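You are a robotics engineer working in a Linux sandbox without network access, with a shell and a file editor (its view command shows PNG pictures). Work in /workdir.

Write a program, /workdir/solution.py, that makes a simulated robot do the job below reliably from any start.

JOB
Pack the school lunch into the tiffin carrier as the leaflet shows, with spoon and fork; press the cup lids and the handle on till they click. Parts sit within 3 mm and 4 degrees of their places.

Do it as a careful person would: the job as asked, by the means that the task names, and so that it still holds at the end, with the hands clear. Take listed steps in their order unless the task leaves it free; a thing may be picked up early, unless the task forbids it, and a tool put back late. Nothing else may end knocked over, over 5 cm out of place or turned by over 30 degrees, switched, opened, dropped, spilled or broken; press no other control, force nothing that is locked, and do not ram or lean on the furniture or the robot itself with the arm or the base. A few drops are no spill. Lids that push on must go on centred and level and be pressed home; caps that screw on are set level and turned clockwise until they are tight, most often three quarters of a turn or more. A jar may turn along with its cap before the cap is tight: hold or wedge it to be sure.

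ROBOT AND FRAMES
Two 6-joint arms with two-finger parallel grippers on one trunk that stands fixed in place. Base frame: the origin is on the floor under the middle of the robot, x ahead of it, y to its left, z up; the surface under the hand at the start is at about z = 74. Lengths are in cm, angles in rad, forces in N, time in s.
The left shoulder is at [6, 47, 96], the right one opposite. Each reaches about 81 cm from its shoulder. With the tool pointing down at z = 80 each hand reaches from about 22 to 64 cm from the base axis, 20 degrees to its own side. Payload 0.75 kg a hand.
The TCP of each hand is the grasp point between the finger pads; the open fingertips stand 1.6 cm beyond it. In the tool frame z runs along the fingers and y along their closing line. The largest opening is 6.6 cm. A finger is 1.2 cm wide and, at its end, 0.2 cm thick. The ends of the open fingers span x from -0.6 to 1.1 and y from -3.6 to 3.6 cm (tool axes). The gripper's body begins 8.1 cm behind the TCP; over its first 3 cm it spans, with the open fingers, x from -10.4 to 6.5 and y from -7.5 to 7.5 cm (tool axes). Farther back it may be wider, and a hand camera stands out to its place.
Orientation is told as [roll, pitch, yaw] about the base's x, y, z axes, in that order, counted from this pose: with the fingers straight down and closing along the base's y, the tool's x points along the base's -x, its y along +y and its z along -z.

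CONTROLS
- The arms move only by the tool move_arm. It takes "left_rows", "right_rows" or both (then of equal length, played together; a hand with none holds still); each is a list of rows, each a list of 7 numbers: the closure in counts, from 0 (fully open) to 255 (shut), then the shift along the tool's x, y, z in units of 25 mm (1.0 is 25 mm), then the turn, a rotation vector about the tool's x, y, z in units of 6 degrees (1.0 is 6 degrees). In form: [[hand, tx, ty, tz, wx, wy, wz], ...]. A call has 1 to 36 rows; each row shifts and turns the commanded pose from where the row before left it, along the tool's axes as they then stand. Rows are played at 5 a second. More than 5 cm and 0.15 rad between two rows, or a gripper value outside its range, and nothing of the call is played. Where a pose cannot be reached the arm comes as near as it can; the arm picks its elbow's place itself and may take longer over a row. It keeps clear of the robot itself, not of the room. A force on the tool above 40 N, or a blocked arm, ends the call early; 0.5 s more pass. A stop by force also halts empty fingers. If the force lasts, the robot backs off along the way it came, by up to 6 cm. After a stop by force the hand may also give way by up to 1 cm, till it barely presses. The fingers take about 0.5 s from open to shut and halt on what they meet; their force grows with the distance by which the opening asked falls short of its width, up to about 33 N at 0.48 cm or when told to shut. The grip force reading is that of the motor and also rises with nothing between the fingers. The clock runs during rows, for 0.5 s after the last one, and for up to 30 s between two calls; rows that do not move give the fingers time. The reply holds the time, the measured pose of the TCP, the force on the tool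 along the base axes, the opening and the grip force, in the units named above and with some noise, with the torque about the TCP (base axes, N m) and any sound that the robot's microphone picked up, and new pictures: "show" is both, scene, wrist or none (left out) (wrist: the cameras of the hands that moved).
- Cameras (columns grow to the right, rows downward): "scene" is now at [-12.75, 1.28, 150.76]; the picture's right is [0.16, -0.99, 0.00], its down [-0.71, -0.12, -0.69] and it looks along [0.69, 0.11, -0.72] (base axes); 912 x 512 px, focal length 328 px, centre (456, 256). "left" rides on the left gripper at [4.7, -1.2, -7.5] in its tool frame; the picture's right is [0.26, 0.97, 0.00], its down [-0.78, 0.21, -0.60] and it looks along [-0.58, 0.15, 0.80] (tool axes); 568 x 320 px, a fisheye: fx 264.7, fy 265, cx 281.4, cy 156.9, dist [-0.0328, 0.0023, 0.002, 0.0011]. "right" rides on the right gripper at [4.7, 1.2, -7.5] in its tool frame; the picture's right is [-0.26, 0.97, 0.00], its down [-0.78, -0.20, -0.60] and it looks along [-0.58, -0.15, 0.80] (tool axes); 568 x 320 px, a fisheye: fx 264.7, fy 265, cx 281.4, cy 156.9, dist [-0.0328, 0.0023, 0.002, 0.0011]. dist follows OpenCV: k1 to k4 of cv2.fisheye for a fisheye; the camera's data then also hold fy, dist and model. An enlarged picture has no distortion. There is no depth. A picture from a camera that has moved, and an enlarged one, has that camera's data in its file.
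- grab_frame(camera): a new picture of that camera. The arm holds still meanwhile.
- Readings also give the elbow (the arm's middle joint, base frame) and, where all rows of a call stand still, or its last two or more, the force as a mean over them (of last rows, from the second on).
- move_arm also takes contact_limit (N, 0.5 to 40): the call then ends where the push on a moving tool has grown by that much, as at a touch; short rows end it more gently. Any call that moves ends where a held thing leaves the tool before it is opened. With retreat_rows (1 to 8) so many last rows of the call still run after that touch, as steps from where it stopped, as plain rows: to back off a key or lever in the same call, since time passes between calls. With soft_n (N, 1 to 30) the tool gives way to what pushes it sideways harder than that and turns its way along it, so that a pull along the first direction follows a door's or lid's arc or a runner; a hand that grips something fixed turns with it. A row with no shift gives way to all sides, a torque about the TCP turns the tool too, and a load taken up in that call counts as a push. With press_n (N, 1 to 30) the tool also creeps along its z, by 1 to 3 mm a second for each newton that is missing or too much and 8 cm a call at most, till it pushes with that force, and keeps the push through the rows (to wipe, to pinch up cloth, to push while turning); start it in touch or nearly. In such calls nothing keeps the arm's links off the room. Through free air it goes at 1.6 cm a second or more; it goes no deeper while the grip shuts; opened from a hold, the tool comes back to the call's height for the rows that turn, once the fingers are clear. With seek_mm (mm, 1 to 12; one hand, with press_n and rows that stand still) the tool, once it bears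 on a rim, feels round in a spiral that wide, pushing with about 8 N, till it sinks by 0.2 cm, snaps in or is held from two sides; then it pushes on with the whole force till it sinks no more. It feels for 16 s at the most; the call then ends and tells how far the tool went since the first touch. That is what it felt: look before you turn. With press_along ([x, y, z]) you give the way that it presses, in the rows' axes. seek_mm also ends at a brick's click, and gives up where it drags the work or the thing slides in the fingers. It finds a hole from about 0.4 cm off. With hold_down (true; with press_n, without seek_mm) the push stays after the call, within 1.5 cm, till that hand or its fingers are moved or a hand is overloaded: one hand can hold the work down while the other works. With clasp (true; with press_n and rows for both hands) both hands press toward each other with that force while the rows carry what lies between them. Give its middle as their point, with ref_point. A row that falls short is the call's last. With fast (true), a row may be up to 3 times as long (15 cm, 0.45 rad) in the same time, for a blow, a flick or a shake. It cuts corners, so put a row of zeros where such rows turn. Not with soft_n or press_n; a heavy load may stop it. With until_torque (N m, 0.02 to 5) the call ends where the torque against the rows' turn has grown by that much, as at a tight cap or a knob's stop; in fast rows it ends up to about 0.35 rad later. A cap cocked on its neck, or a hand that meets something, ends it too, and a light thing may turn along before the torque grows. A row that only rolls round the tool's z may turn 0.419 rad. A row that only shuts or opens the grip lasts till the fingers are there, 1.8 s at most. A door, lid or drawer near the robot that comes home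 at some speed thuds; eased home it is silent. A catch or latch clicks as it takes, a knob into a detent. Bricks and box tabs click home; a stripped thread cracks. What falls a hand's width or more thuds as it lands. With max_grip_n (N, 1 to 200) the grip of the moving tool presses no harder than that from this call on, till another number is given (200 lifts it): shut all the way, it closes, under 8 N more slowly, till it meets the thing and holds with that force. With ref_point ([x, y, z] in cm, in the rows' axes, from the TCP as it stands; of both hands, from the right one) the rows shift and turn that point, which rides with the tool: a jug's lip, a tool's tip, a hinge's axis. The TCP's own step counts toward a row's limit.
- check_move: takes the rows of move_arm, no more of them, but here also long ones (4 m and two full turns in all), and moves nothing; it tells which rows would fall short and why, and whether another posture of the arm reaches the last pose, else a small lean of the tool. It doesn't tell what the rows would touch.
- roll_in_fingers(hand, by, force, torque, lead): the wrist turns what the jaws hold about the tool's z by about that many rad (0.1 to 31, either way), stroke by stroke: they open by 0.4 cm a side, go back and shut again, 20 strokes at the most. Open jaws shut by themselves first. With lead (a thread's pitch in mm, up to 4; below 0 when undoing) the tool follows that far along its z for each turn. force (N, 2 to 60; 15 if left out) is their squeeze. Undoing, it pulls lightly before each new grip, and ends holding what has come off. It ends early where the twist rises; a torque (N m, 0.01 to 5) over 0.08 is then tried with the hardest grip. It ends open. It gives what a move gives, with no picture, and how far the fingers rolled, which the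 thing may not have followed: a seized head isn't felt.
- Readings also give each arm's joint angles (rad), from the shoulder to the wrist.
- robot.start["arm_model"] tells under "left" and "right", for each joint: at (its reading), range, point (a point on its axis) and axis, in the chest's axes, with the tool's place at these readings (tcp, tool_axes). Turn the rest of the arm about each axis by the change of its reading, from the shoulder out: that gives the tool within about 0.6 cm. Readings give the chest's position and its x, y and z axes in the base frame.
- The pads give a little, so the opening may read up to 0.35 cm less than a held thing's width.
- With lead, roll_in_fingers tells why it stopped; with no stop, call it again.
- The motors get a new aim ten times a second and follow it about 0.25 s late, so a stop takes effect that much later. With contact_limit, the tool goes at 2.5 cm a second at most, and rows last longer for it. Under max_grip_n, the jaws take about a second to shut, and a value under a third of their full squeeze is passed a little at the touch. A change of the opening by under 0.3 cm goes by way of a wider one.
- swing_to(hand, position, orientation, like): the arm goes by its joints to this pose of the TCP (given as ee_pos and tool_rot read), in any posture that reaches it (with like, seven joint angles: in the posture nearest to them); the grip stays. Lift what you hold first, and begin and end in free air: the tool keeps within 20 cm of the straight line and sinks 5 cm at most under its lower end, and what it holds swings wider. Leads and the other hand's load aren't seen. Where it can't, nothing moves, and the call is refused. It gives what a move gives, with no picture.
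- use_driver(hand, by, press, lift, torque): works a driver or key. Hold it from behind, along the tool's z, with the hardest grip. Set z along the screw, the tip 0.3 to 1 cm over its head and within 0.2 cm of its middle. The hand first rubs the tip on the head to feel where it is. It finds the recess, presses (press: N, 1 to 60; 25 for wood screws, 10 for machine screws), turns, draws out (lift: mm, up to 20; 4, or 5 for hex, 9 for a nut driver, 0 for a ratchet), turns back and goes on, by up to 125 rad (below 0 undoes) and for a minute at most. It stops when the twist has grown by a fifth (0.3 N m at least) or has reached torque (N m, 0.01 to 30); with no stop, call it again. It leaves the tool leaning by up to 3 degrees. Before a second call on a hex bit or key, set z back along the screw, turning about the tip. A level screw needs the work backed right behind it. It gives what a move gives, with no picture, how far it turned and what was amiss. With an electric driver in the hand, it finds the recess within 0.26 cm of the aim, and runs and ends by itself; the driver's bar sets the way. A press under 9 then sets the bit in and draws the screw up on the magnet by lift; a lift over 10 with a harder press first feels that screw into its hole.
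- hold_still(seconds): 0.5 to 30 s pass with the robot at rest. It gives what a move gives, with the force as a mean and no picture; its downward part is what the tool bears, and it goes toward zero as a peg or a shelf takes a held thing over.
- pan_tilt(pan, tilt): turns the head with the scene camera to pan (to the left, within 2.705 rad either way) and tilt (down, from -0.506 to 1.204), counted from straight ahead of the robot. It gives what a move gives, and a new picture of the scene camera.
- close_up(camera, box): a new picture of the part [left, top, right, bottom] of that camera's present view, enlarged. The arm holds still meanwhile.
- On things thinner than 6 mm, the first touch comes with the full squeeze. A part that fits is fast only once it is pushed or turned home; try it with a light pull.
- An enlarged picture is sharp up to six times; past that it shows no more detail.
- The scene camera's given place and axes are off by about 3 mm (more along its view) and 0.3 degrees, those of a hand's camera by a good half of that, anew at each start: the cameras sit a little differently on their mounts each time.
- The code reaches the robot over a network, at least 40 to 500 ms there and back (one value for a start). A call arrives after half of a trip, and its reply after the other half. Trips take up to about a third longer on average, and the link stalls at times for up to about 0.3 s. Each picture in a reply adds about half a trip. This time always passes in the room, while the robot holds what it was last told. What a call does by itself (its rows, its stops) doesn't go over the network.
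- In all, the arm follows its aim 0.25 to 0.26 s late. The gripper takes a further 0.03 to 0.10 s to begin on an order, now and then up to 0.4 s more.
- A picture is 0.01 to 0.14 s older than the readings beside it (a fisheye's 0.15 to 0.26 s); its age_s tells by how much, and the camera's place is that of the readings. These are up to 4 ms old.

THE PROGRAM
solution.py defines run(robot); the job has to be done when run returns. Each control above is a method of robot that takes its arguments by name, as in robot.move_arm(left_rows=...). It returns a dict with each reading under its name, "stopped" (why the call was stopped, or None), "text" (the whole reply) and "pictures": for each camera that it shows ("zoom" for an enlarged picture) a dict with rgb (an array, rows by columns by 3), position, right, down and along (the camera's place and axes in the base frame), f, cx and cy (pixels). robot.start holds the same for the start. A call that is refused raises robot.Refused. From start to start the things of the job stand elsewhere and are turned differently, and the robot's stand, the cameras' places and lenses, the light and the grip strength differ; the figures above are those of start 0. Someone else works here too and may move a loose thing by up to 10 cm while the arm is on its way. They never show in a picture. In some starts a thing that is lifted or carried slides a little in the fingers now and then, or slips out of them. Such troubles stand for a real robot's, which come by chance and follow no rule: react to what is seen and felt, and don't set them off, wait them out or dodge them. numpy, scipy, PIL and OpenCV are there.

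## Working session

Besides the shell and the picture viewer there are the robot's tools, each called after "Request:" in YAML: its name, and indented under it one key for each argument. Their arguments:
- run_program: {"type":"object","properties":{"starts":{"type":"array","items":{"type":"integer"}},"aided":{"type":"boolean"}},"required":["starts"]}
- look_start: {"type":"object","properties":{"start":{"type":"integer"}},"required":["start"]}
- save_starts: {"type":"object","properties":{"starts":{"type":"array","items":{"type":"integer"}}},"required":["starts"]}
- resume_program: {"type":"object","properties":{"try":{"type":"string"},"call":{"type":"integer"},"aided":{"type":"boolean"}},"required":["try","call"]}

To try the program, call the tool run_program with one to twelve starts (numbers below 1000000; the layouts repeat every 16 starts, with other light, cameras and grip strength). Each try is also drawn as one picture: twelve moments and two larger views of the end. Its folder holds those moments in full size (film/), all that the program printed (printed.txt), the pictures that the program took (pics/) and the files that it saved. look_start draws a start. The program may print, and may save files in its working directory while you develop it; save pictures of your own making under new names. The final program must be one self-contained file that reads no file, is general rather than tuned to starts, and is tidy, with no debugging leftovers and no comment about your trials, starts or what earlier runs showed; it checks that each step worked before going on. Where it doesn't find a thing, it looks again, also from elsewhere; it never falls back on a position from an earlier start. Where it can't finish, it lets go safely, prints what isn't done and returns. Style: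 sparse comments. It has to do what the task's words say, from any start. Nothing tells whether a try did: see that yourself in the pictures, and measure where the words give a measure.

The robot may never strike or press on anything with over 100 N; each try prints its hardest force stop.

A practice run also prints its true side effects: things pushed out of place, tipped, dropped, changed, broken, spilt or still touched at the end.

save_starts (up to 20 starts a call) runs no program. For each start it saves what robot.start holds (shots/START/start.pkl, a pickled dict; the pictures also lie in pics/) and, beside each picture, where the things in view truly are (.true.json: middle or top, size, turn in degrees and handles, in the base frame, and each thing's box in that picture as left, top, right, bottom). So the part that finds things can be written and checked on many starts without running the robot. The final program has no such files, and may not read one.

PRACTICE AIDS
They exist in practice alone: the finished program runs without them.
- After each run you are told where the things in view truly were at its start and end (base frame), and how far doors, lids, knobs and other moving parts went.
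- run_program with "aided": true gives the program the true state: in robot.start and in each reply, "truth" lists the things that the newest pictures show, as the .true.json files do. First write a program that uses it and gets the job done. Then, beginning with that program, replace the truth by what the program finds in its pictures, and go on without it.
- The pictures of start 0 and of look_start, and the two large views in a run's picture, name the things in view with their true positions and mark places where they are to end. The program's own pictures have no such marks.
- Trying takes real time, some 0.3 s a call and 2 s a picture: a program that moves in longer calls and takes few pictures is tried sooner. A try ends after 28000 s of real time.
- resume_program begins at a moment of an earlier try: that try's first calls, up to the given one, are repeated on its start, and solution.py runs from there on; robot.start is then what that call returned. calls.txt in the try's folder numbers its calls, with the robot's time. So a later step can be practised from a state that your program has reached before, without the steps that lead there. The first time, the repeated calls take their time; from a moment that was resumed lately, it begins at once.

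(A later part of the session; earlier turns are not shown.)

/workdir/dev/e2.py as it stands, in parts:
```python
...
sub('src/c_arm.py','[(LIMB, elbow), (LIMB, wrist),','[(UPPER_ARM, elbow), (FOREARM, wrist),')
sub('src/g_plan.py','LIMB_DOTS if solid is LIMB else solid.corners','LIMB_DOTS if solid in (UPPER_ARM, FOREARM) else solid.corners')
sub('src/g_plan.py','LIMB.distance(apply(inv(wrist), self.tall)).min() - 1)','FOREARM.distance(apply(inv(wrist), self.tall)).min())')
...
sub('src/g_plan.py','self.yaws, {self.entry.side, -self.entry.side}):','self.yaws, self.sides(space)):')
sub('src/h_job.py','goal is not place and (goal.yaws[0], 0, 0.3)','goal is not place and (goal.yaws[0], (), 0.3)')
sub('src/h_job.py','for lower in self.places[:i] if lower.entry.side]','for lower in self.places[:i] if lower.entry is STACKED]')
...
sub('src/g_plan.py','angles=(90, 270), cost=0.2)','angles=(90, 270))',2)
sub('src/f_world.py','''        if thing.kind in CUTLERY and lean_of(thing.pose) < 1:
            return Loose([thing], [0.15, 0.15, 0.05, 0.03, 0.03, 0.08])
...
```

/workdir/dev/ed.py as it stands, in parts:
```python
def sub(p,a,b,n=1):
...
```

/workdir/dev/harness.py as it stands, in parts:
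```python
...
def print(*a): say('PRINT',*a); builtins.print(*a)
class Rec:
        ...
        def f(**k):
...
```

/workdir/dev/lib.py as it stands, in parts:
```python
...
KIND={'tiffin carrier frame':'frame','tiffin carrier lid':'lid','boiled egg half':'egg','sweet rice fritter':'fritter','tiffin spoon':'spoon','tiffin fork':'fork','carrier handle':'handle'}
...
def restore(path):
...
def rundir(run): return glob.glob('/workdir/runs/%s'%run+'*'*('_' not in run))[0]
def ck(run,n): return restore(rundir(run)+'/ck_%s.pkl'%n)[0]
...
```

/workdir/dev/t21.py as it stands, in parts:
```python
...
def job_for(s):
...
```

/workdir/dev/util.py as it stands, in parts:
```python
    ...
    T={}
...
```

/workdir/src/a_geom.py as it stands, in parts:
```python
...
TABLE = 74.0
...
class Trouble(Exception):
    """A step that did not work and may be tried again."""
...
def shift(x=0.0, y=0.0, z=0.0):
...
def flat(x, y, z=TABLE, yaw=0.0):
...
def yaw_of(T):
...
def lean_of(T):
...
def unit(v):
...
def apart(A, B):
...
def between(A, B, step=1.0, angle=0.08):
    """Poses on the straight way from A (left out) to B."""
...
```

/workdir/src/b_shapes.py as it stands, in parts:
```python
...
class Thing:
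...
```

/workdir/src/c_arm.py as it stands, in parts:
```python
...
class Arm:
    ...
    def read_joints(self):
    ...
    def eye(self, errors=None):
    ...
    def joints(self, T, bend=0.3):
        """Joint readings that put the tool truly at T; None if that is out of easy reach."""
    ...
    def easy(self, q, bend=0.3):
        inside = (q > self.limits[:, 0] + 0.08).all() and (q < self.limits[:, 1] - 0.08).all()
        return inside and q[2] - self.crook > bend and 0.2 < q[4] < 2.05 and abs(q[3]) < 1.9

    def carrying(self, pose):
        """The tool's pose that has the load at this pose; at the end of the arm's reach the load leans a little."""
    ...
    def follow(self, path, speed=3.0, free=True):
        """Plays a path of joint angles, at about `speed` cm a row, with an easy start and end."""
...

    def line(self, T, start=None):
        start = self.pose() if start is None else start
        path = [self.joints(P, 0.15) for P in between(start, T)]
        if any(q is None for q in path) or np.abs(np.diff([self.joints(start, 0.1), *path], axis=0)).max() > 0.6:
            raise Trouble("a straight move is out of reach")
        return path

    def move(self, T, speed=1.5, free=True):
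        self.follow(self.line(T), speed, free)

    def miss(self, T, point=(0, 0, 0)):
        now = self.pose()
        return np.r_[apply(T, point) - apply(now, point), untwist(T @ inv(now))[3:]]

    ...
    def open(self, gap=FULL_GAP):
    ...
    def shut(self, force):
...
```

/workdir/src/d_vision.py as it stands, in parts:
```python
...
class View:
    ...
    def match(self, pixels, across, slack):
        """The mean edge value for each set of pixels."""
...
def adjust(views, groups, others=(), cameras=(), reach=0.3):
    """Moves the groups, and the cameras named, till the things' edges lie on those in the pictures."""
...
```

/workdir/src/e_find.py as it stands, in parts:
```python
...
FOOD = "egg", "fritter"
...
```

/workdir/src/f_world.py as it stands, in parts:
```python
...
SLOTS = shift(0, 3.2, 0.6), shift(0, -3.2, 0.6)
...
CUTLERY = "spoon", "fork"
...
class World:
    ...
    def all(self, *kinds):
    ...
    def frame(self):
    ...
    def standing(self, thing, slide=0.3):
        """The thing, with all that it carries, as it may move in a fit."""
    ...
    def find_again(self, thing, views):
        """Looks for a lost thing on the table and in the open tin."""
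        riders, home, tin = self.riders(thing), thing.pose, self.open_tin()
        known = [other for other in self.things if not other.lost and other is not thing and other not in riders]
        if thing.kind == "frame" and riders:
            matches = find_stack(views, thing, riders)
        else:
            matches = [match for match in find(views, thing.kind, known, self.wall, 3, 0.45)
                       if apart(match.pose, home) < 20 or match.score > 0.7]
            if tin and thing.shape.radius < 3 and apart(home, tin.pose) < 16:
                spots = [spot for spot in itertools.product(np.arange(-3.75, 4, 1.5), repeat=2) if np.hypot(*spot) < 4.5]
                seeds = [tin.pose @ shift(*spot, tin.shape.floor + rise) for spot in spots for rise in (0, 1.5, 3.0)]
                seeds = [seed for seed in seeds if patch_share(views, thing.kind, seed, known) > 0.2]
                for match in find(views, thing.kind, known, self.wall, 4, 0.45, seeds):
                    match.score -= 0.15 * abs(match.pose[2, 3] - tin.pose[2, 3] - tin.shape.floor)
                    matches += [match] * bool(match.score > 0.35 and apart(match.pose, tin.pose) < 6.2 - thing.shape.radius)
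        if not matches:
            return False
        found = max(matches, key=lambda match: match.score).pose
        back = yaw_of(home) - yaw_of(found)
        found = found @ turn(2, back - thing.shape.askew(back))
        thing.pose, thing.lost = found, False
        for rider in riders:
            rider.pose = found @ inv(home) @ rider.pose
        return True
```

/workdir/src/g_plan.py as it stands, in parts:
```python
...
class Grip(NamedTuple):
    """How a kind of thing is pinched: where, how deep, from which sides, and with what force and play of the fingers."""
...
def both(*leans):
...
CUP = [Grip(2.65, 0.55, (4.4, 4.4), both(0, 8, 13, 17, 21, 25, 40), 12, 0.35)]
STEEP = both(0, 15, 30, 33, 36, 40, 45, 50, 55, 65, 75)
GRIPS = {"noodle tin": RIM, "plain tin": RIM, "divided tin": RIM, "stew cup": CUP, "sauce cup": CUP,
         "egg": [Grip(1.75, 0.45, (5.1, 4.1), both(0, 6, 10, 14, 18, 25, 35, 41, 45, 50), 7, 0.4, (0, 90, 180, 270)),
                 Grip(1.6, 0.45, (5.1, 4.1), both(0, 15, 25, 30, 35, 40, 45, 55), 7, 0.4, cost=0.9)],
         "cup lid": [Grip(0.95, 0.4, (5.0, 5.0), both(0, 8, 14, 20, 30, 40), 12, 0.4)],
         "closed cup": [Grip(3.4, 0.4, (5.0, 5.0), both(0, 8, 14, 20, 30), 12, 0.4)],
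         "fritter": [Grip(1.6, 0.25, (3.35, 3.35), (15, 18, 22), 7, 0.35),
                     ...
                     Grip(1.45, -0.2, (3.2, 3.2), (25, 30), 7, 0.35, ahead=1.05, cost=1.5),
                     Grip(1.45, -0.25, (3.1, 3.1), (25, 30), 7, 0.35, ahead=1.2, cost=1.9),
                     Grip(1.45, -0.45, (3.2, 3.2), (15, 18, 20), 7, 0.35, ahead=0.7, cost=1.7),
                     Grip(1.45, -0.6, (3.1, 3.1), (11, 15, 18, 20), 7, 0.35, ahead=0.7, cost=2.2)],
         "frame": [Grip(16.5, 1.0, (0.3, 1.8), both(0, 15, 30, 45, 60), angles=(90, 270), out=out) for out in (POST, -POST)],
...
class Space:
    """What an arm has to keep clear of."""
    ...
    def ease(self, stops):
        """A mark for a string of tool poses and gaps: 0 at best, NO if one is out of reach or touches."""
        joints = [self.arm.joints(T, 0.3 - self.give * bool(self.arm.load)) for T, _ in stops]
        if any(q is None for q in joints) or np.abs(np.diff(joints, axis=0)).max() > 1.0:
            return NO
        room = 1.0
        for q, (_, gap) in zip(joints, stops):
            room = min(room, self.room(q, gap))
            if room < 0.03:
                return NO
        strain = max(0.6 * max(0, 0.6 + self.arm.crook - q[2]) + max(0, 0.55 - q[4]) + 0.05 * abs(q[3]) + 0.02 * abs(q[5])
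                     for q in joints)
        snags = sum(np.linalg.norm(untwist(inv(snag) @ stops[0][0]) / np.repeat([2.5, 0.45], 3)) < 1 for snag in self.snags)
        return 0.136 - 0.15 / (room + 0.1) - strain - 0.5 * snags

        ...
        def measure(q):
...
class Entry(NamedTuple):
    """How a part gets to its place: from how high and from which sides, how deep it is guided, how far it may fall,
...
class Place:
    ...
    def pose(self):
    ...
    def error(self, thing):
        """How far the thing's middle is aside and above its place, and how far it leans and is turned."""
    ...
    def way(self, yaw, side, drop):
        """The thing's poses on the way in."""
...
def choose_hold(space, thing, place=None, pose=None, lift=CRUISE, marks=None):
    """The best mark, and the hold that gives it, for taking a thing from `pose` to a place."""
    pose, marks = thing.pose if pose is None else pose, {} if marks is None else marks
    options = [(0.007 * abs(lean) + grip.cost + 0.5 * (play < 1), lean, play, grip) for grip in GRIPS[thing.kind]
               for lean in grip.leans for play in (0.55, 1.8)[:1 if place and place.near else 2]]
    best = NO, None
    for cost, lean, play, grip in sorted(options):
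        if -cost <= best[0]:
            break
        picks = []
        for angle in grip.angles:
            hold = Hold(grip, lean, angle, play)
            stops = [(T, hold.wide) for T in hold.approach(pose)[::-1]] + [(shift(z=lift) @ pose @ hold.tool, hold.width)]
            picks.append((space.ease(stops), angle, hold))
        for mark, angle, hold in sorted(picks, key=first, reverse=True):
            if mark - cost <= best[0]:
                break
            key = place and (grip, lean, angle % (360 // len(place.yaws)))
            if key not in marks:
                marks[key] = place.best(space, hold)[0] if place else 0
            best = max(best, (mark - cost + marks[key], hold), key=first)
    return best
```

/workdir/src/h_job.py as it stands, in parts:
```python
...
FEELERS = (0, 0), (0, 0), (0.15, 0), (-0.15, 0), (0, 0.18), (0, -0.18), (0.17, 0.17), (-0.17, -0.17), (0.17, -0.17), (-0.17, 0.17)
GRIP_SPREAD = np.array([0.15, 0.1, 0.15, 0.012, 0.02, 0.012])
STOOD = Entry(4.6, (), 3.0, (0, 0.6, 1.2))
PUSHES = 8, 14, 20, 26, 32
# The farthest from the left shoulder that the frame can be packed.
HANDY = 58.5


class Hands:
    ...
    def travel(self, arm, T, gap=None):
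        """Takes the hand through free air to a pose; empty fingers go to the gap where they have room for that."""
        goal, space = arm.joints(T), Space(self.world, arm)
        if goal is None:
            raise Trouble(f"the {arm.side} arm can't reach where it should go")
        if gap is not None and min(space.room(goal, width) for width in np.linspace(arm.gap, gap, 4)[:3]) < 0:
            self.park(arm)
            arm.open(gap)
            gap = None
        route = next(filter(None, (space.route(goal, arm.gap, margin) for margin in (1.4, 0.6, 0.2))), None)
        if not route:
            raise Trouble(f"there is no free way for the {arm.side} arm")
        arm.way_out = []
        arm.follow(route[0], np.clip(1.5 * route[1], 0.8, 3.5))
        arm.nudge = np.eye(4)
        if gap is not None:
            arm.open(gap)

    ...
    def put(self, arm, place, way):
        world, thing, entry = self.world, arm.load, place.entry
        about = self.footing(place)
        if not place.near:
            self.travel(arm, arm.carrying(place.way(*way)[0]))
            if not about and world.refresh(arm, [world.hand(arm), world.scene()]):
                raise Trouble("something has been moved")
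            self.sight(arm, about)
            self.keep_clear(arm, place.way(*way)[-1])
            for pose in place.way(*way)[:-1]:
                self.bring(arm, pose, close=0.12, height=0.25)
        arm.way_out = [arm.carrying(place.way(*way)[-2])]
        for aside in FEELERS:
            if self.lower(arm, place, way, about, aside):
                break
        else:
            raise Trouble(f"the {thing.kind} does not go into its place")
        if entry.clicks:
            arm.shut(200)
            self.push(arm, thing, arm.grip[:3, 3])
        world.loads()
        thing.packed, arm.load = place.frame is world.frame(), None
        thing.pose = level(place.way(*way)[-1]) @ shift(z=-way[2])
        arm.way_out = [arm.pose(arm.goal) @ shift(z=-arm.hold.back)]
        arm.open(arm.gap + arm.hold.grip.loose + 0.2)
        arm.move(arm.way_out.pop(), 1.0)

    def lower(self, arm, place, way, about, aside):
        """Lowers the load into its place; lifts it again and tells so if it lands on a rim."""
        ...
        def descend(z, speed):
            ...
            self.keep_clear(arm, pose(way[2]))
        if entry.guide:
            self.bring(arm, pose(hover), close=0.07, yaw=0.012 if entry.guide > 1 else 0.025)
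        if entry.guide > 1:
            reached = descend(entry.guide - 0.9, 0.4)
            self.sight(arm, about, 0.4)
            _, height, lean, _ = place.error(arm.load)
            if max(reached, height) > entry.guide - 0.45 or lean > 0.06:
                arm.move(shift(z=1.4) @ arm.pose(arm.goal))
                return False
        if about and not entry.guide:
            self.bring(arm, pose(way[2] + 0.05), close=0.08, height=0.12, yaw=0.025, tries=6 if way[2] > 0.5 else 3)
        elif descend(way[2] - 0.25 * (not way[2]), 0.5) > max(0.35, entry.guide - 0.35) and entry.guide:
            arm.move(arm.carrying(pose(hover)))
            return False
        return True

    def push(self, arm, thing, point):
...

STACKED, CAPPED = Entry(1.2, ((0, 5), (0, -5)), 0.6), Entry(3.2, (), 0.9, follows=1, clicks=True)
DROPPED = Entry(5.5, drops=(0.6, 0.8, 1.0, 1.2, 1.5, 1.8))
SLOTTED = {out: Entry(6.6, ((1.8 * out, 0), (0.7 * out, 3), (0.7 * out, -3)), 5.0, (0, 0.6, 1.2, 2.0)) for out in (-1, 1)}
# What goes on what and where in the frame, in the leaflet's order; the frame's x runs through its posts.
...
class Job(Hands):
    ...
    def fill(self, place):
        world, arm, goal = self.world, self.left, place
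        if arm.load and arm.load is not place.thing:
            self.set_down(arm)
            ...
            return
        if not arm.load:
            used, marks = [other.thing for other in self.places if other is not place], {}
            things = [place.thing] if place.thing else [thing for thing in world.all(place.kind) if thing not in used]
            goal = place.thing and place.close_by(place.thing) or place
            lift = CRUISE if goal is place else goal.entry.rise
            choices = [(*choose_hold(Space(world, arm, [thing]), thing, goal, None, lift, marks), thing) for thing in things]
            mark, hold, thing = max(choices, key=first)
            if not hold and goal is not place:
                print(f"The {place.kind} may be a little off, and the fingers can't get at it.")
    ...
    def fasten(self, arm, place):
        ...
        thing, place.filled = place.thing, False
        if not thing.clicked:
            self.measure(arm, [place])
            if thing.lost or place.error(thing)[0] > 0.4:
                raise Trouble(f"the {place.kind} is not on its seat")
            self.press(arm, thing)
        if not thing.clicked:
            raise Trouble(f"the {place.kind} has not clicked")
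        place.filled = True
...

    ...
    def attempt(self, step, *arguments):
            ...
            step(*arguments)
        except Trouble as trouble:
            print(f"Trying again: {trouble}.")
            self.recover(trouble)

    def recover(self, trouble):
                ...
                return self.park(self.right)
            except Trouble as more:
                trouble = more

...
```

```bash
cd /workdir/dev; cat > t81.py <<'E'
# mine vs true offsets from the frame axis of the stacked part in the fit that follows its release, and while hovering
from lib import *
import re
rows={}
for run in sys.argv[1:]:
    lines=open(rundir(run)+'/log.txt').read().splitlines()
    fs=sorted(int(f[-8:-4]) for f in glob.glob(rundir(run)+'/f*.pkl')); cks=sorted(int(f.split('_')[-1][:-4]) for f in glob.glob(rundir(run)+'/ck_*'))
    for l in lines:
        m=re.match(r' *(\d+) +\S+ PLACED (noodle tin|plain tin|divided tin|lid) True',l)
        if not m: continue
        c,k=int(m[1]),m[2]
        try: J=ck(run,[x for x in cks if x>=c][0])
        except Exception as e: continue
        d=restore(rundir(run)+'/f%04d.pkl'%[x for x in fs if x<=c][-1]); T={KIND.get(t['name'],t['name']):t for t in d['truth']}
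        if k not in T or 'frame' not in T: continue
        W=J.world; mine=W.all(k)[0].pose[:2,3]-W.frame().pose[:2,3]; true=np.array(T[k]['centre'][:2])-T['frame']['centre'][:2]
        pl=[p for p in J.places if p.kind==k][0]; aim=pl.pose[:2,3]-W.frame().pose[:2,3]
        rows.setdefault(k,[]).append(np.r_[aim,mine,true]); 
        if k=='lid': print(run,k,'aim',aim,'mine',mine,'true',true)
for k,v in rows.items(): print(k,len(v),'mean',np.mean(v,0),'sd',np.std(v,0))
E
export OMP_NUM_THREADS=1 OPENBLAS_NUM_THREADS=1; python3 t81.py 022_start2 022_start3 022_start4 022_start7 022_start11 023_start6 023_start8 023_start9 023_start12 025_start14 025_start15 025_start2 025_start5 025_start10
```

```text
022_start2 lid aim [ 0.2  -0.04] mine [0.28 0.05] true [0.2 0. ]
022_start3 lid aim [0.13 0.04] mine [0.26 0.  ] true [0.2 0. ]
022_start4 lid aim [0.04 0.01] mine [ 0.17 -0.03] true [0.1 0. ]
022_start7 lid aim [ 0.08 -0.09] mine [ 0.1  -0.05] true [0.1 0. ]
022_start11 lid aim [0.11 0.09] mine [0.14 0.04] true [0.2 0.1]
023_start6 lid aim [ 0.09 -0.13] mine [ 0.1  -0.12] true [ 0.2 -0.1]
023_start8 lid aim [ 0.05 -0.1 ] mine [ 0.03 -0.06] true [ 0.  -0.1]
023_start9 lid aim [0.18 0.09] mine [0.29 0.03] true [0.3 0. ]
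023_start12 lid aim [0.08 0.16] mine [0.17 0.15] true [0.1 0.2]
025_start14 lid aim [0.07 0.07] mine [0.02 0.01] true [0.3 0.2]
025_start15 lid aim [-0.05  0.15] mine [0.04 0.18] true [0.  0.2]
025_start2 lid aim [ 0.15 -0.01] mine [ 0.29 -0.07] true [ 0.2 -0.1]
025_start5 lid aim [ 0.08 -0.01] mine [ 0.12 -0.1 ] true [ 0.1 -0.1]
noodle tin 14 mean [-0.   -0.    0.    0.    0.04 -0.01] sd [0.   0.   0.06 0.07 0.05 0.06]
plain tin 14 mean [ 0.02 -0.03  0.08 -0.04  0.1  -0.03] sd [0.03 0.04 0.05 0.06 0.05 0.06]
divided tin 13 mean [-0.02  0.01  0.05 -0.    0.05  0.  ] sd [0.04 0.07 0.08 0.09 0.08 0.1 ]
lid 13 mean [0.09 0.02 0.16 0.   0.15 0.02] sd [0.06 0.09 0.09 0.09 0.09 0.11]
```

```bash
cd /workdir/runs/025_start14; sed -n 448,463p log.txt | cut -c1-260; grep -o "TRUTH frame [^|]*" log.txt | awk '{print $3,$4,$7,$11,$12,$13}' | uniq -c; python3 ../../mont.py ../../pics/a.png 1 1.0 f0498.jpg
```

```text
 479  997.4 PUT lid [53.52 22.39 89.39] way 2.97 (0, 5, 0.4) 0
 482 1005.4   fit f0482 cam [0.02 -0.04 0.12 | 0.0 -0.0 -0.0] lid 0.75/69 [-0.02 0.01 -0.04 | -0.0 -1.1 0.0] frame 0.75/225 [0.01 -0.05 0.00 | 0.0 0.0 -0.0] divided tin 0.62/228 [-0.03 0.01 -0.00 | -0.0 -0.0 -0.9]
 483 1008.1   move z20.2 [0.16 0.09 0.14 | 0.1 0.0 0.2] F [-7.7, 4.2, -0.3]
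 484 1009.3   settle True 1 [0.02 -0.10 -0.06 | -0.2 0.5 -0.2]
 485 1011.9   move z19.8 [-0.06 -0.08 -0.21 | -0.2 0.0 -0.1] F [7.8, -4.9, -3.6]
 485 1011.9   settle True 0 [-0.06 -0.09 -0.21 | -0.2 0.0 -0.1]
 486 1013.3   move z19.5 [-0.00 -0.05 0.06 | -0.1 -0.2 -0.2] F [0.4, 1.0, 2.4]
 486 1013.3   settle True 0 [0.01 -0.06 0.06 | -0.1 -0.2 -0.2]
 488 1013.3   fit f0488 cam [0.04 0.01 -0.08 | -0.1 0.0 -0.0] lid 0.78/68 [0.13 0.02 0.10 | -0.0 1.6 0.0] frame 0.83/166 [0.02 -0.02 0.00 | -0.0 0.0 0.1] divided tin 0.76/49 [0.06 0.06 0.00 | -0.0 0.0 -0.0]
 493 1020.5   settle True 5 [0.05 -0.03 -0.05 | -0.1 -0.6 -0.4]
 494 1022.5   move z18.5 [-0.01 0.05 -0.34 | -0.2 0.3 -0.0] F [-1.8, -0.5, 5.1]
 494 1022.5   lower True (0, 0)
 496 1026.0   move z20.5 [-0.04 -0.12 -0.02 | -0.4 0.1 0.0] F [6.6, -5.5, -2.8]
 498 1026.0   fit f0498 cam [-0.00 -0.11 0.04 | 0.0 0.0 -0.0] frame 0.75/111 [-0.01 0.07 0.00 | -0.0 0.0 -0.3] divided tin 0.94/47 [-0.03 -0.03 0.00 | 0.0 0.0 0.0] lid 0.57/75 [-0.08 0.02 0.01 | 0.2 -0.9 0.0]
 498 1026.0   error lid [ 0.07 -0.05  0.01] aside 0.10 h 0.01 lean 0.9 yaw 0.0
 498 1026.0 PLACED lid True try 1
      1 [52.9, 22.5, -90.0 [53.22 22.38] -90.1
      1 [52.9, 22.5, -90.0 [53.26 22.38] -90.0
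      1 [53.0, 22.4, -90.0 [53.54 22.38] -89.1
      1 [53.0, 22.4, -90.0 [53.42 22.35] -89.7
      1 [53.0, 22.4, -90.0 [53.4 22.33] -89.8
      1 [53.0, 22.4, -90.0 [53.41 22.33] -89.5
      2 [53.0, 22.4, -90.0 [53.4 22.34] -89.7
      1 [53.0, 22.4, -90.0 [53.42 22.34] -89.8
      1 [53.0, 22.4, -90.0 [53.49 22.34] -89.1
      1 [53.0, 22.4, -90.0 [53.43 22.34] -89.7
      1 [53.0, 22.4, -90.0 [53.44 22.34] -89.6
      1 [53.0, 22.4, -90.0 [53.44 22.34] -89.7
      1 [53.0, 22.4, -90.0 [53.43 22.34] -89.7
      1 [53.0, 22.4, -90.0 [53.44 22.34] -89.6
      1 [53.0, 22.4, -90.0 [53.44 22.35] -89.8
      1 [53.0, 22.4, -90.0 [53.44 22.34] -89.6
      1 [53.0, 22.4, -90.0 [53.45 22.33] -89.8
      2 [53.0, 22.4, -90.0 [53.42 22.33] -89.8
```

View /workdir/pics/a.png

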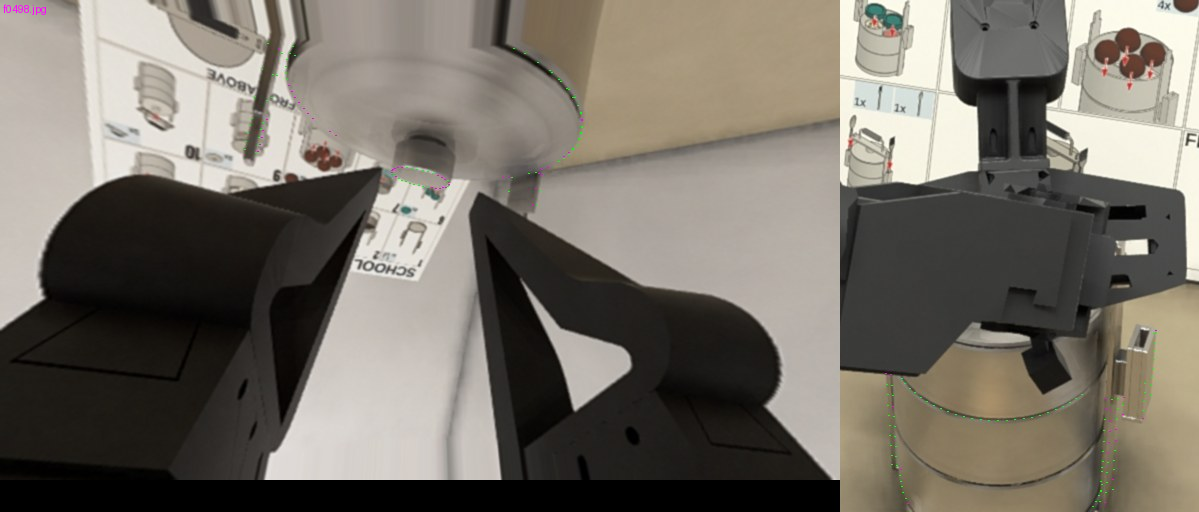

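```bash
cd /workdir; grep -n "\.line(" src/*.py dev/s_*.py | grep -v "b_shapes"; cat dev/t72.py; cat dev/t21.py | head -40; python3 - <<'E'
import json,glob
for f in sorted(glob.glob('/workdir/shots/2/pics/*scene*.true.json')):
    d=json.load(open(f)); 
    d=d if isinstance(d,list) else d.get('things',d)
    print([t['name'] for t in d])
E
```

```text
src/c_arm.py:222:        self.follow(self.line(T), speed, free)
from t21 import *
J=ck('025_start2',730); W=J.world; P=J.places[-1]; t=W.all('fork')[0]; L=J.left; print(fmt(t.pose),fmt(P.pose))
for give in (0,):
  S=Space(W,J.left,[t],give=give)
  for g in GRIPS['fork']:
    for a in g.angles:
      for s in (1,-1):
        rows=[]
        for lean in (25,30,35,40,45,50,55,60,65,75):
            h=Hold(g,s*lean,a,1.8); T=[*h.approach(t.pose),shift(z=CRUISE)@t.pose@h.tool]
            q=[L.solve(inv(L.base(L.errors))@x) for x in T]; b=min(-1 if x is None else x[2]-L.errors[2]-L.crook for x in q)
            m=S.ease([(x,h.wide) for x in T[2::-1]]+[(T[3],h.width)]); pb=P.best(S,h)
            if b>0: rows.append('%d:b%.2f %.1f/%.1f'%(lean,b,m,pb[0]))
        if rows: print(g.z,a,s,' '.join(rows))
for n in (552,560,566,576,597):
    d=restore(rundir('025_start2')+'/f%04d.pkl'%n); print(n,[(t['centre'],t['foot_top_z'],t['tilt']) for t in d['truth'] if 'carrier lid' in t['name']],fmt(d['groups'][0].things[0].pose))
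for n in (755,762,776,781,789,798):
    d=restore(rundir('025_start2')+'/f%04d.pkl'%n); print(n,[(t['centre'],t['foot_top_z'],t['tilt']) for t in d['truth'] if 'fork' in t['name']],apply(d['groups'][0].things[0].pose,UP*6.5))
# planner dry run on true layouts
from lib import *
def job_for(s):
    J=Job(FakeRobot(pickle.load(open(f'/workdir/shots/{s}/start.pkl','rb')))); W=J.world
    for a in J.arms:
        q=a.joints(flat(*PARKED[a.side])@DOWN); a.goal=q; a.read_joints=(lambda q=q:q)
    W.things=true_things(s); f=W.frame(); y=wrap(yaw_of(f.pose)+np.pi/4,np.pi)-np.pi/4; f.pose=flat(*f.pose[:3,3],y)
    yy,zz=np.meshgrid(np.arange(0,46,1.5),np.arange(0,28,1.5)); D=np.c_[73.4-yy.ravel()*.14+zz.ravel()*.5,yy.ravel(),74+zz.ravel()]
    xx,zz=np.meshgrid(np.arange(26,80,1.5),np.arange(0,33,1.5)); W.clutter=D; W.wall=69. if s==5 else 64.2
    for p in J.places: p.frame=f
    return J
if __name__=='__main__':
  for s in map(int,sys.argv[1:]):
    J=job_for(s); W=J.world; L=J.left; o=[]; t0=time.time()
    si=J.shut_in(); o.append('shut:%s'%(si and si[0].kind))
    for P in J.places:
        k=P.kind; c=[t for t in W.all(k) if not t.packed]
        if not c: c=[Thing(k,flat(*J.free_spots(Thing(k,flat(36,12)))[0]))]; W.things+=c
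        t=c[0]; S=Space(W,L,[t]); m,h=choose_hold(S,t,P); tag=''
        if h is None:
            tag='R'+('l' if choose_hold(S,t)[1] else 'r' if choose_hold(Space(W,J.right,[t]),t)[1] else '!!!')
            m,h=max((choose_hold(S,t,P,flat(*J.free_spots(t)[0],t.pose[2,3],y)) for y in (0,1.57)),key=first)
        if h is None: o.append(k[:3]+' NONE')
        else:
            b=P.best(S,h); o.append('%s%s %.1f l%.0f'%(k[:3],tag,m,np.degrees(np.pi-lean_of(h.tool)))+(' d%.1f'%b[1][2] if b[1][2] else '')+(' w%.1f'%h.width if k in('egg','spoon','fork','fritter') else ''))
        t.pose=P.pose; t.packed=True; P.thing=t
    print(s,'%.0fs'%(time.time()-t0),' | '.join(o),flush=True)
['tiffin carrier frame', 'noodle tin', 'plain tin', 'divided tin', 'tiffin carrier lid', 'boiled egg half', 'boiled egg half', 'sweet rice fritter', 'sweet rice fritter', 'sweet rice fritter', 'sweet rice fritter', 'stew cup', 'sauce cup', 'tiffin spoon', 'tiffin fork', 'carrier handle']
```

```bash
cd /workdir; cp -r src src_025; cat > /tmp/e1.py <<'E'
from ed import sub
# --- arm
sub('src/c_arm.py','''        inside = (q > self.limits[:, 0] + 0.08).all() and (q < self.limits[:, 1] - 0.08).all()
        return inside and q[2] - self.crook > bend and 0.2 < q[4] < 2.05 and abs(q[3]) < 1.9
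''','''        """Whether the elbow has at least this bend, and the other joints keep from their limits to match."""
        inside = (np.abs(q - self.limits.mean(1)) < np.ptp(self.limits, axis=1) / 2 - bend / 4).all()
        return inside and q[2] - self.crook > bend and 0.7 * bend < q[4] < 2.2 - bend / 2 and abs(q[3]) < 2.2 - bend
''')
sub('src/c_arm.py','''    def line(self, T, start=None):
        start = self.pose() if start is None else start
        path = [self.joints(P, 0.15) for P in between(start, T)]
        if any(q is None for q in path) or np.abs(np.diff([self.joints(start, 0.1), *path], axis=0)).max() > 0.6:
            raise Trouble("a straight move is out of reach")
        return path

    def move(self, T, speed=1.5, free=True):
        self.follow(self.line(T), speed, free)
''','''    def move(self, T, speed=1.5, free=True):
        path = [self.joints(P, 0.08) for P in between(self.pose(), T)]
        if any(q is None for q in path) or np.abs(np.diff([self.read_joints(), *path], axis=0)).max() > 0.6:
            raise Trouble("a straight move is out of reach")
        self.follow(path, speed, free)
''')
# --- grips
sub('src/g_plan.py','''                     Grip(1.45, -0.25, (3.1, 3.1), (25, 30), 7, 0.35, ahead=1.2, cost=1.9),
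''','''                     Grip(1.45, -0.2, (3.15, 3.15), (25, 30), 7, 0.35, ahead=1.15, cost=2.0),
''')
sub('src/g_plan.py','Grip(1.45, -0.6, (3.1, 3.1), (11, 15, 18, 20), 7, 0.35, ahead=0.7, cost=2.2)','Grip(1.45, -0.55, (3.15, 3.15), (11, 15, 18, 20), 7, 0.35, ahead=0.7, cost=2.3)')
sub('src/g_plan.py','''    options = [(0.007 * abs(lean) + grip.cost + 0.5 * (play < 1), lean, play, grip) for grip in GRIPS[thing.kind]
               for lean in grip.leans for play in (0.55, 1.8)[:1 if place and place.near else 2]]
''','''    plays = (0.55,) if place and place.near or thing.kind in FOOD and pose[2, 3] > TABLE + 1.2 else (0.55, 1.8)
    options = [(0.007 * abs(lean) + grip.cost + 0.5 * (play < 1), lean, play, grip)
               for grip in GRIPS[thing.kind] for lean in grip.leans for play in plays]
''')
sub('src/g_plan.py','joints = [self.arm.joints(T, 0.3 - self.give * bool(self.arm.load)) for T, _ in stops]','joints = [self.arm.joints(T, max(0.17, 0.3 - self.give)) for T, _ in stops]')
sub('src/g_plan.py','STEEP = both(0, 15, 30, 33, 36, 40, 45, 50, 55, 65, 75)','STEEP = both(0, 15, 30, 33, 36, 39, 42, 45, 48, 51, 55, 60, 65, 75)')
# --- job
sub('src/h_job.py','goal, space = arm.joints(T), Space(self.world, arm)','goal, space = arm.joints(T, 0.12), Space(self.world, arm)')
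sub('src/h_job.py','''        for aside in FEELERS:
            if self.lower(arm, place, way, about, aside):
                break
        else:
            raise Trouble(f"the {thing.kind} does not go into its place")
''','''        if not any(self.lower(arm, place, way, about, aside) for aside in FEELERS[:6 if entry == STACKED else None]):
            if entry != STACKED:
                raise Trouble(f"the {thing.kind} does not go into its place")
            # It may sit otherwise in the fingers than it seems: it is set down as it is, to be looked at and taken anew.
            arm.move(arm.carrying(place.way(*way)[-1] @ shift(z=0.3)), 0.5, False)
''')
sub('src/h_job.py','''                arm.move(shift(z=1.4) @ arm.pose(arm.goal))
                return False
''','''                arm.move(shift(z=1.4) @ arm.pose(arm.goal))
                return False
        if arm.load.kind in CUTLERY:
            arm.shut(LIGHT)
            if any(descend(z, 0.5) > max(z + 0.6, 1.5) for z in np.arange(entry.guide - 2, way[2] + 0.5, -1)):
                arm.move(arm.carrying(pose(hover)), 0.7)
                arm.shut(arm.hold.grip.force)
                return False
''')
sub('src/h_job.py','PUSHES = 8, 14, 20, 26, 32\n','PUSHES = 8, 14, 20, 26, 32\n# A grip that lets a spoon or fork turn in the fingers as its slot guides it.\nLIGHT = 5\n')
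sub('src/h_job.py','''STACKED, CAPPED = Entry(1.2, ((0, 5), (0, -5)), 0.6), Entry(3.2, (), 0.9, follows=1, clicks=True)
DROPPED = Entry(5.5, drops=(0.6, 0.8, 1.0, 1.2, 1.5, 1.8))
''','''CAPPED = Entry(3.2, (), 0.9, follows=1, clicks=True)
DROPPED = Entry(5.5, drops=(0.6, 0.8, 1.0, 1.2, 1.5, 1.8))
''')
sub('src/h_job.py','STOOD = Entry(4.6, (), 3.0, (0, 0.6, 1.2))\n','STACKED = Entry(1.2, ((0, 5), (0, -5)), 0.6, follows=0.3)\nSTOOD = Entry(4.6, (), 3.0, (0, 0.6, 1.2))\n')
sub('src/h_job.py','''            choices = [(*choose_hold(Space(world, arm, [thing]), thing, goal, None, lift, marks), thing) for thing in things]
            mark, hold, thing = max(choices, key=first)
''','''            for give in (0, 0.13)[:2 if goal is not place or place.kind in CUTLERY else 1]:
                marks = {}
                mark, hold, thing = max(((*choose_hold(Space(world, arm, [thing], give=give), thing, goal, None, lift, marks), thing)
                                         for thing in things), key=first)
                if hold:
                    break
''')
sub('src/h_job.py','''            used, marks = [other.thing for other in self.places if other is not place], {}
''','''            used = [other.thing for other in self.places if other is not place]
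''')
sub('src/h_job.py','''        if not thing.clicked:
            raise Trouble(f"the {place.kind} has not clicked")
''','''        if not thing.clicked:
            self.measure(arm, [place])
            _, height, lean, _ = place.error(thing)
            if thing.lost or height > 0.2 or lean > 0.05:
                raise Trouble(f"the {place.kind} has not clicked")
            print(f"The {place.kind} is pressed home, though no click was heard.")
''')
sub('src/h_job.py','''        except Trouble as trouble:
            print(f"Trying again: {trouble}.")''','''        except (Trouble, ValueError) as trouble:
            print(f"Trying again: {trouble}.")''')
sub('src/h_job.py','''            except Trouble as more:''','''            except (Trouble, ValueError) as more:''')
sub('src/f_world.py','''        thing.pose, thing.lost = found, False
''','''        thing.pose, thing.lost = found, False
        if thing.kind in FOOD:
            adjust(views, [self.standing(thing)], known, reach=0.15)
''')
E
cd dev; PYTHONPATH=. python3 /tmp/e1.py; cat ed.py; cd ..; sed -n '/PUT cup lid/,$p' runs/025_start10/log.txt | grep -v "settle\|CHECKPOINT" | sed -n 1,60p | cut -c1-210 | grep -n "push\|fit\|PRINT\|error\|PUT\|REPLY" | tail -32
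```

```text
def sub(p,a,b,n=1):
    p='/workdir/'+p; s=open(p).read(); assert s.count(a)>=1,(p,a); assert n==0 or s.count(a)==n,(p,a,s.count(a)); open(p,'w').write(s.replace(a,b))
9: 287  718.9   push 14 [53.01 20.37 84.56] F [4.5, -3.3, 12.4] gap 4.98
10: 288  720.2   push 20 [53.   20.38 84.55] F [-4.1, 1.9, 13.8] gap 4.96
11: 289  721.5   push 26 [53.02 20.39 84.53] F [-2.5, 1.5, 16.3] gap 4.96
12: 290  722.8   push 32 [53.03 20.43 84.5 ] F [3.0, -1.3, 21.1] gap 4.96
14: 295  728.1   fit f0295 cam [-0.02 0.03 -0.03 | 0.0 0.1 -0.0] frame 0.85/360 [-0.00 0.01 0.00 | -0.0 0.0 0.0] plain tin 0.81/220 [0.06 0.02 -0.00 | 0.0 -0.0 0.0] sauce cup 0.00/0 [0.00 0.00 0.00 | 0.0 0.0 0.0] 
15: 295  728.1   error cup lid [0.06 0.11 0.01] aside 0.12 h 0.01 lean 1.1 yaw 0.0
18: 301  741.4   push 8 [53.1  20.62 85.44] F [0.8, 0.7, 11.2] gap 0.03
19: 302  742.7   push 14 [53.11 20.63 85.42] F [-0.2, 1.0, 13.8] gap 0.03
20: 303  744.0   push 20 [53.12 20.63 85.41] F [-1.5, 0.5, 16.5] gap 0.03
21: 304  745.4   push 26 [53.14 20.63 85.4 ] F [1.5, 0.5, 19.9] gap 0.03
22: 305  746.7   push 32 [53.16 20.63 85.39] F [5.3, -2.5, 24.6] gap 0.03
24: 307  750.1 PRINT Trying again: the cup lid has not clicked.
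27: 311  755.6   fit f0311 cam [-0.01 0.14 -0.04 | 0.1 0.1 0.2]
28: 313  755.6   fit f0313 cam [-0.02 -0.06 0.16 | 0.0 -0.0 -0.0] cup lid 0.85/128 [0.20 0.06 0.00 | -0.0 -0.0 0.0]
32: 318  765.7   fit f0318 cam [0.04 0.06 -0.01 | -0.0 0.0 0.0] cup lid 0.90/92 [-0.09 0.06 -0.08 | 0.0 -0.1 -0.0]
34: 318  765.7 PUT cup lid [52.93 20.67 82.37] way 0.87 () 0
36: 321  768.7   fit f0321 cam [-0.04 -0.10 0.01 | 0.2 -0.0 -0.2] cup lid 0.87/104 [0.08 -0.07 0.11 | -0.0 0.2 -0.0] frame 0.88/348 [0.00 0.02 0.00 | 0.0 0.0 -0.2] plain tin 0.81/206 [0.00 0.05 -0.00 | 0.0 -0.0 -0
40: 325  777.3   push 8 [52.96 20.58 84.41] F [-2.2, 0.5, 9.2] gap 4.95
41: 326  778.6   push 14 [52.99 20.58 84.39] F [3.3, -2.0, 15.2] gap 4.95
42: 327  780.0   push 20 [52.98 20.59 84.39] F [-2.1, 0.0, 14.3] gap 4.95
43: 328  781.4   push 26 [52.98 20.6  84.39] F [-0.5, -0.8, 17.6] gap 4.95
44: 329  782.7   push 32 [53.   20.61 84.37] F [5.4, -2.9, 21.5] gap 4.95
46: 334  787.9   fit f0334 cam [0.00 0.02 -0.02 | 0.0 0.0 -0.1] frame 0.85/358 [-0.01 0.01 0.00 | -0.0 0.0 -0.0] plain tin 0.82/222 [-0.01 0.00 -0.00 | 0.0 -0.0 0.0] sauce cup 0.00/0 [0.00 0.00 0.00 | 0.0 0.0 0.0]
47: 334  787.9   error cup lid [0.02 0.04 0.02] aside 0.04 h 0.02 lean 1.1 yaw 0.0
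50: 340  801.1   push 8 [53.06 20.62 85.43] F [2.2, -0.4, 11.1] gap 0.0
51: 341  802.4   push 14 [53.08 20.62 85.42] F [5.0, -2.2, 15.8] gap 0.0
52: 342  803.7   push 20 [53.09 20.61 85.42] F [4.9, -1.7, 16.9] gap 0.0
53: 343  805.0   push 26 [53.04 20.65 85.41] F [-3.8, 2.2, 17.8] gap 0.0
54: 344  806.4   push 32 [53.05 20.65 85.39] F [6.4, -2.3, 23.0] gap 0.0
56: 346  809.8 PRINT Trying again: the cup lid has not clicked.
59: 350  815.1   fit f0350 cam [-0.01 0.14 -0.03 | 0.0 0.1 0.2]
60: 352  815.1   fit f0352 cam [-0.00 -0.08 0.14 | 0.0 -0.0 -0.0] cup lid 0.86/123 [0.06 0.04 0.00 | -0.0 -0.0 0.0]
```

```bash
cd /workdir/dev; cat > t82.py <<'E'
from t21 import *
for s in map(int,sys.argv[1:]):
    J=job_for(s); W=J.world; L=J.left; o=[]
    for P in J.places[:-2]:
        c=[t for t in W.all(P.kind) if not t.packed]
        if not c: c=[Thing(P.kind,np.eye(4))]; W.things+=c
        t=c[0]; t.pose=P.pose; t.packed=True; P.thing=t
    sp,fo=W.all('spoon'),W.all('fork')
    if not(sp and fo): print(s,'not in view'); continue
    sp,fo=sp[0],fo[0]; d=sp.pose[:2,3]-fo.pose[:2,3]; mid=(sp.pose[:2,3]+fo.pose[:2,3])/2
    st=Thing('stand',flat(*mid,TABLE,np.arctan2(d[1],d[0])-np.pi/2)); W.things.append(st)
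    sp.pose,fo.pose=st.pose@SLOTS[0],st.pose@SLOTS[1]
    for P,t in zip(J.places[-2:],(sp,fo)):
        home=t.pose; r=[]
        for away in (0,1.0):
            t.pose=shift(*away*unit(home[:3,3]-L.shoulder)*[1,1,0])@home
            for give in (0,.13):
                m,h=choose_hold(Space(W,L,[t],give=give),t,P)
                if h: break
            r.append('%.1f g%.2f l%.0f w%.1f'%(m,give,np.degrees(np.pi-lean_of(h.tool)),h.width) if h else 'NONE')
        o.append('%s d%.1f %s'%(t.kind,apart(home,shift(*L.shoulder)),' / '.join(r))); t.pose=P.pose; t.packed=True
    print(s,'frame',W.frame().pose[:2,3],'%.0f'%np.degrees(yaw_of(W.frame().pose)),' | '.join(o),flush=True)
E
export OMP_NUM_THREADS=1 OPENBLAS_NUM_THREADS=1; (python3 t82.py 0 1 2 3 4 5 6 7 > /tmp/a.txt 2>&1 &  python3 t82.py 8 9 10 11 12 13 14 15 > /tmp/b.txt 2>&1; wait); cat /tmp/a.txt /tmp/b.txt
```

```text
0 frame [52.9 22.5] -90 spoon d61.7 -0.9 g0.00 l30 w2.8 / -1.0 g0.00 l30 w2.8 | fork d65.9 -0.7 g0.00 l42 w0.2 / -0.8 g0.00 l42 w0.2
1 frame [52.9 22.5] -90 spoon d60.1 -0.7 g0.00 l15 w0.5 / -0.9 g0.00 l15 w2.8 | fork d64.0 -0.6 g0.00 l36 w0.2 / -0.7 g0.00 l39 w0.2
2 frame [52.9 22.5] -90 spoon d65.6 -0.9 g0.00 l30 w2.8 / -1.0 g0.00 l33 w2.8 | fork d68.5 -1.5 g0.00 l36 w2.2 / -2.3 g0.00 l39 w2.2
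3 frame [52.9 22.5] -90 spoon d62.1 -0.9 g0.00 l15 w2.8 / -1.0 g0.00 l30 w2.8 | fork d65.2 -0.9 g0.00 l48 w0.2 / -1.1 g0.00 l33 w2.2
4 frame [52.9 22.5] -90 spoon d61.3 -0.8 g0.00 l15 w2.8 / -0.9 g0.00 l15 w2.8 | fork d62.6 -1.0 g0.00 l30 w2.2 / -1.0 g0.00 l30 w2.2
5 frame [57.6 27.2] -5 spoon d57.6 -0.6 g0.00 l15 w0.5 / -0.6 g0.00 l15 w0.5 | fork d62.4 -1.0 g0.00 l30 w2.2 / -1.1 g0.00 l30 w2.2
6 frame [53.6 23.1] -88 spoon d62.0 -0.9 g0.00 l15 w2.8 / -1.0 g0.00 l30 w2.8 | fork d65.2 -0.9 g0.00 l45 w0.2 / -1.1 g0.00 l33 w2.2
7 frame [54.1 22.6] -89 spoon d61.8 -0.9 g0.00 l15 w2.8 / -0.9 g0.00 l30 w2.8 | fork d64.5 -1.0 g0.00 l30 w2.2 / -1.1 g0.00 l30 w2.2
8 frame [50.7 22.1] 6 spoon d62.5 -0.9 g0.00 l30 w2.8 / -1.0 g0.00 l30 w2.8 | fork d65.8 -0.9 g0.00 l48 w0.2 / -1.1 g0.00 l55 w0.2
9 frame [55.7 23.4] -89 spoon d60.5 -0.7 g0.00 l15 w0.5 / -0.9 g0.00 l30 w0.5 | fork d64.8 -0.6 g0.00 l39 w0.2 / -0.7 g0.00 l42 w0.2
10 frame [53.5 23.1] -91 spoon d60.1 -0.8 g0.00 l15 w2.8 / -0.9 g0.00 l15 w2.8 | fork d63.6 -0.6 g0.00 l36 w0.2 / -0.7 g0.00 l42 w0.2
11 frame [57.5 23.2] -92 spoon d62.2 -0.9 g0.00 l30 w2.8 / -1.0 g0.00 l30 w2.8 | fork d66.1 -0.8 g0.00 l45 w0.2 / -0.8 g0.00 l48 w0.2
12 frame [52.9 22.5] -90 spoon d64.7 -0.9 g0.00 l30 w2.8 / -0.9 g0.00 l30 w2.8 | fork d65.5 -1.0 g0.00 l30 w2.2 / -1.0 g0.00 l30 w2.2
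13 frame [52.2 22. ] 1 spoon d60.1 -0.7 g0.00 l15 w0.5 / -0.7 g0.00 l15 w0.5 | fork d64.9 -0.7 g0.00 l36 w0.2 / -0.7 g0.00 l39 w0.2
14 frame [52.9 22.5] -90 spoon d60.4 -0.8 g0.00 l15 w2.8 / -0.9 g0.00 l15 w2.8 | fork d63.9 -0.7 g0.00 l39 w0.2 / -0.7 g0.00 l42 w0.2
15 frame [52.9 22.5] -90 spoon d61.4 -0.8 g0.00 l15 w2.8 / -0.9 g0.00 l15 w2.8 | fork d62.4 -1.0 g0.00 l30 w2.2 / -1.0 g0.00 l30 w2.2
```

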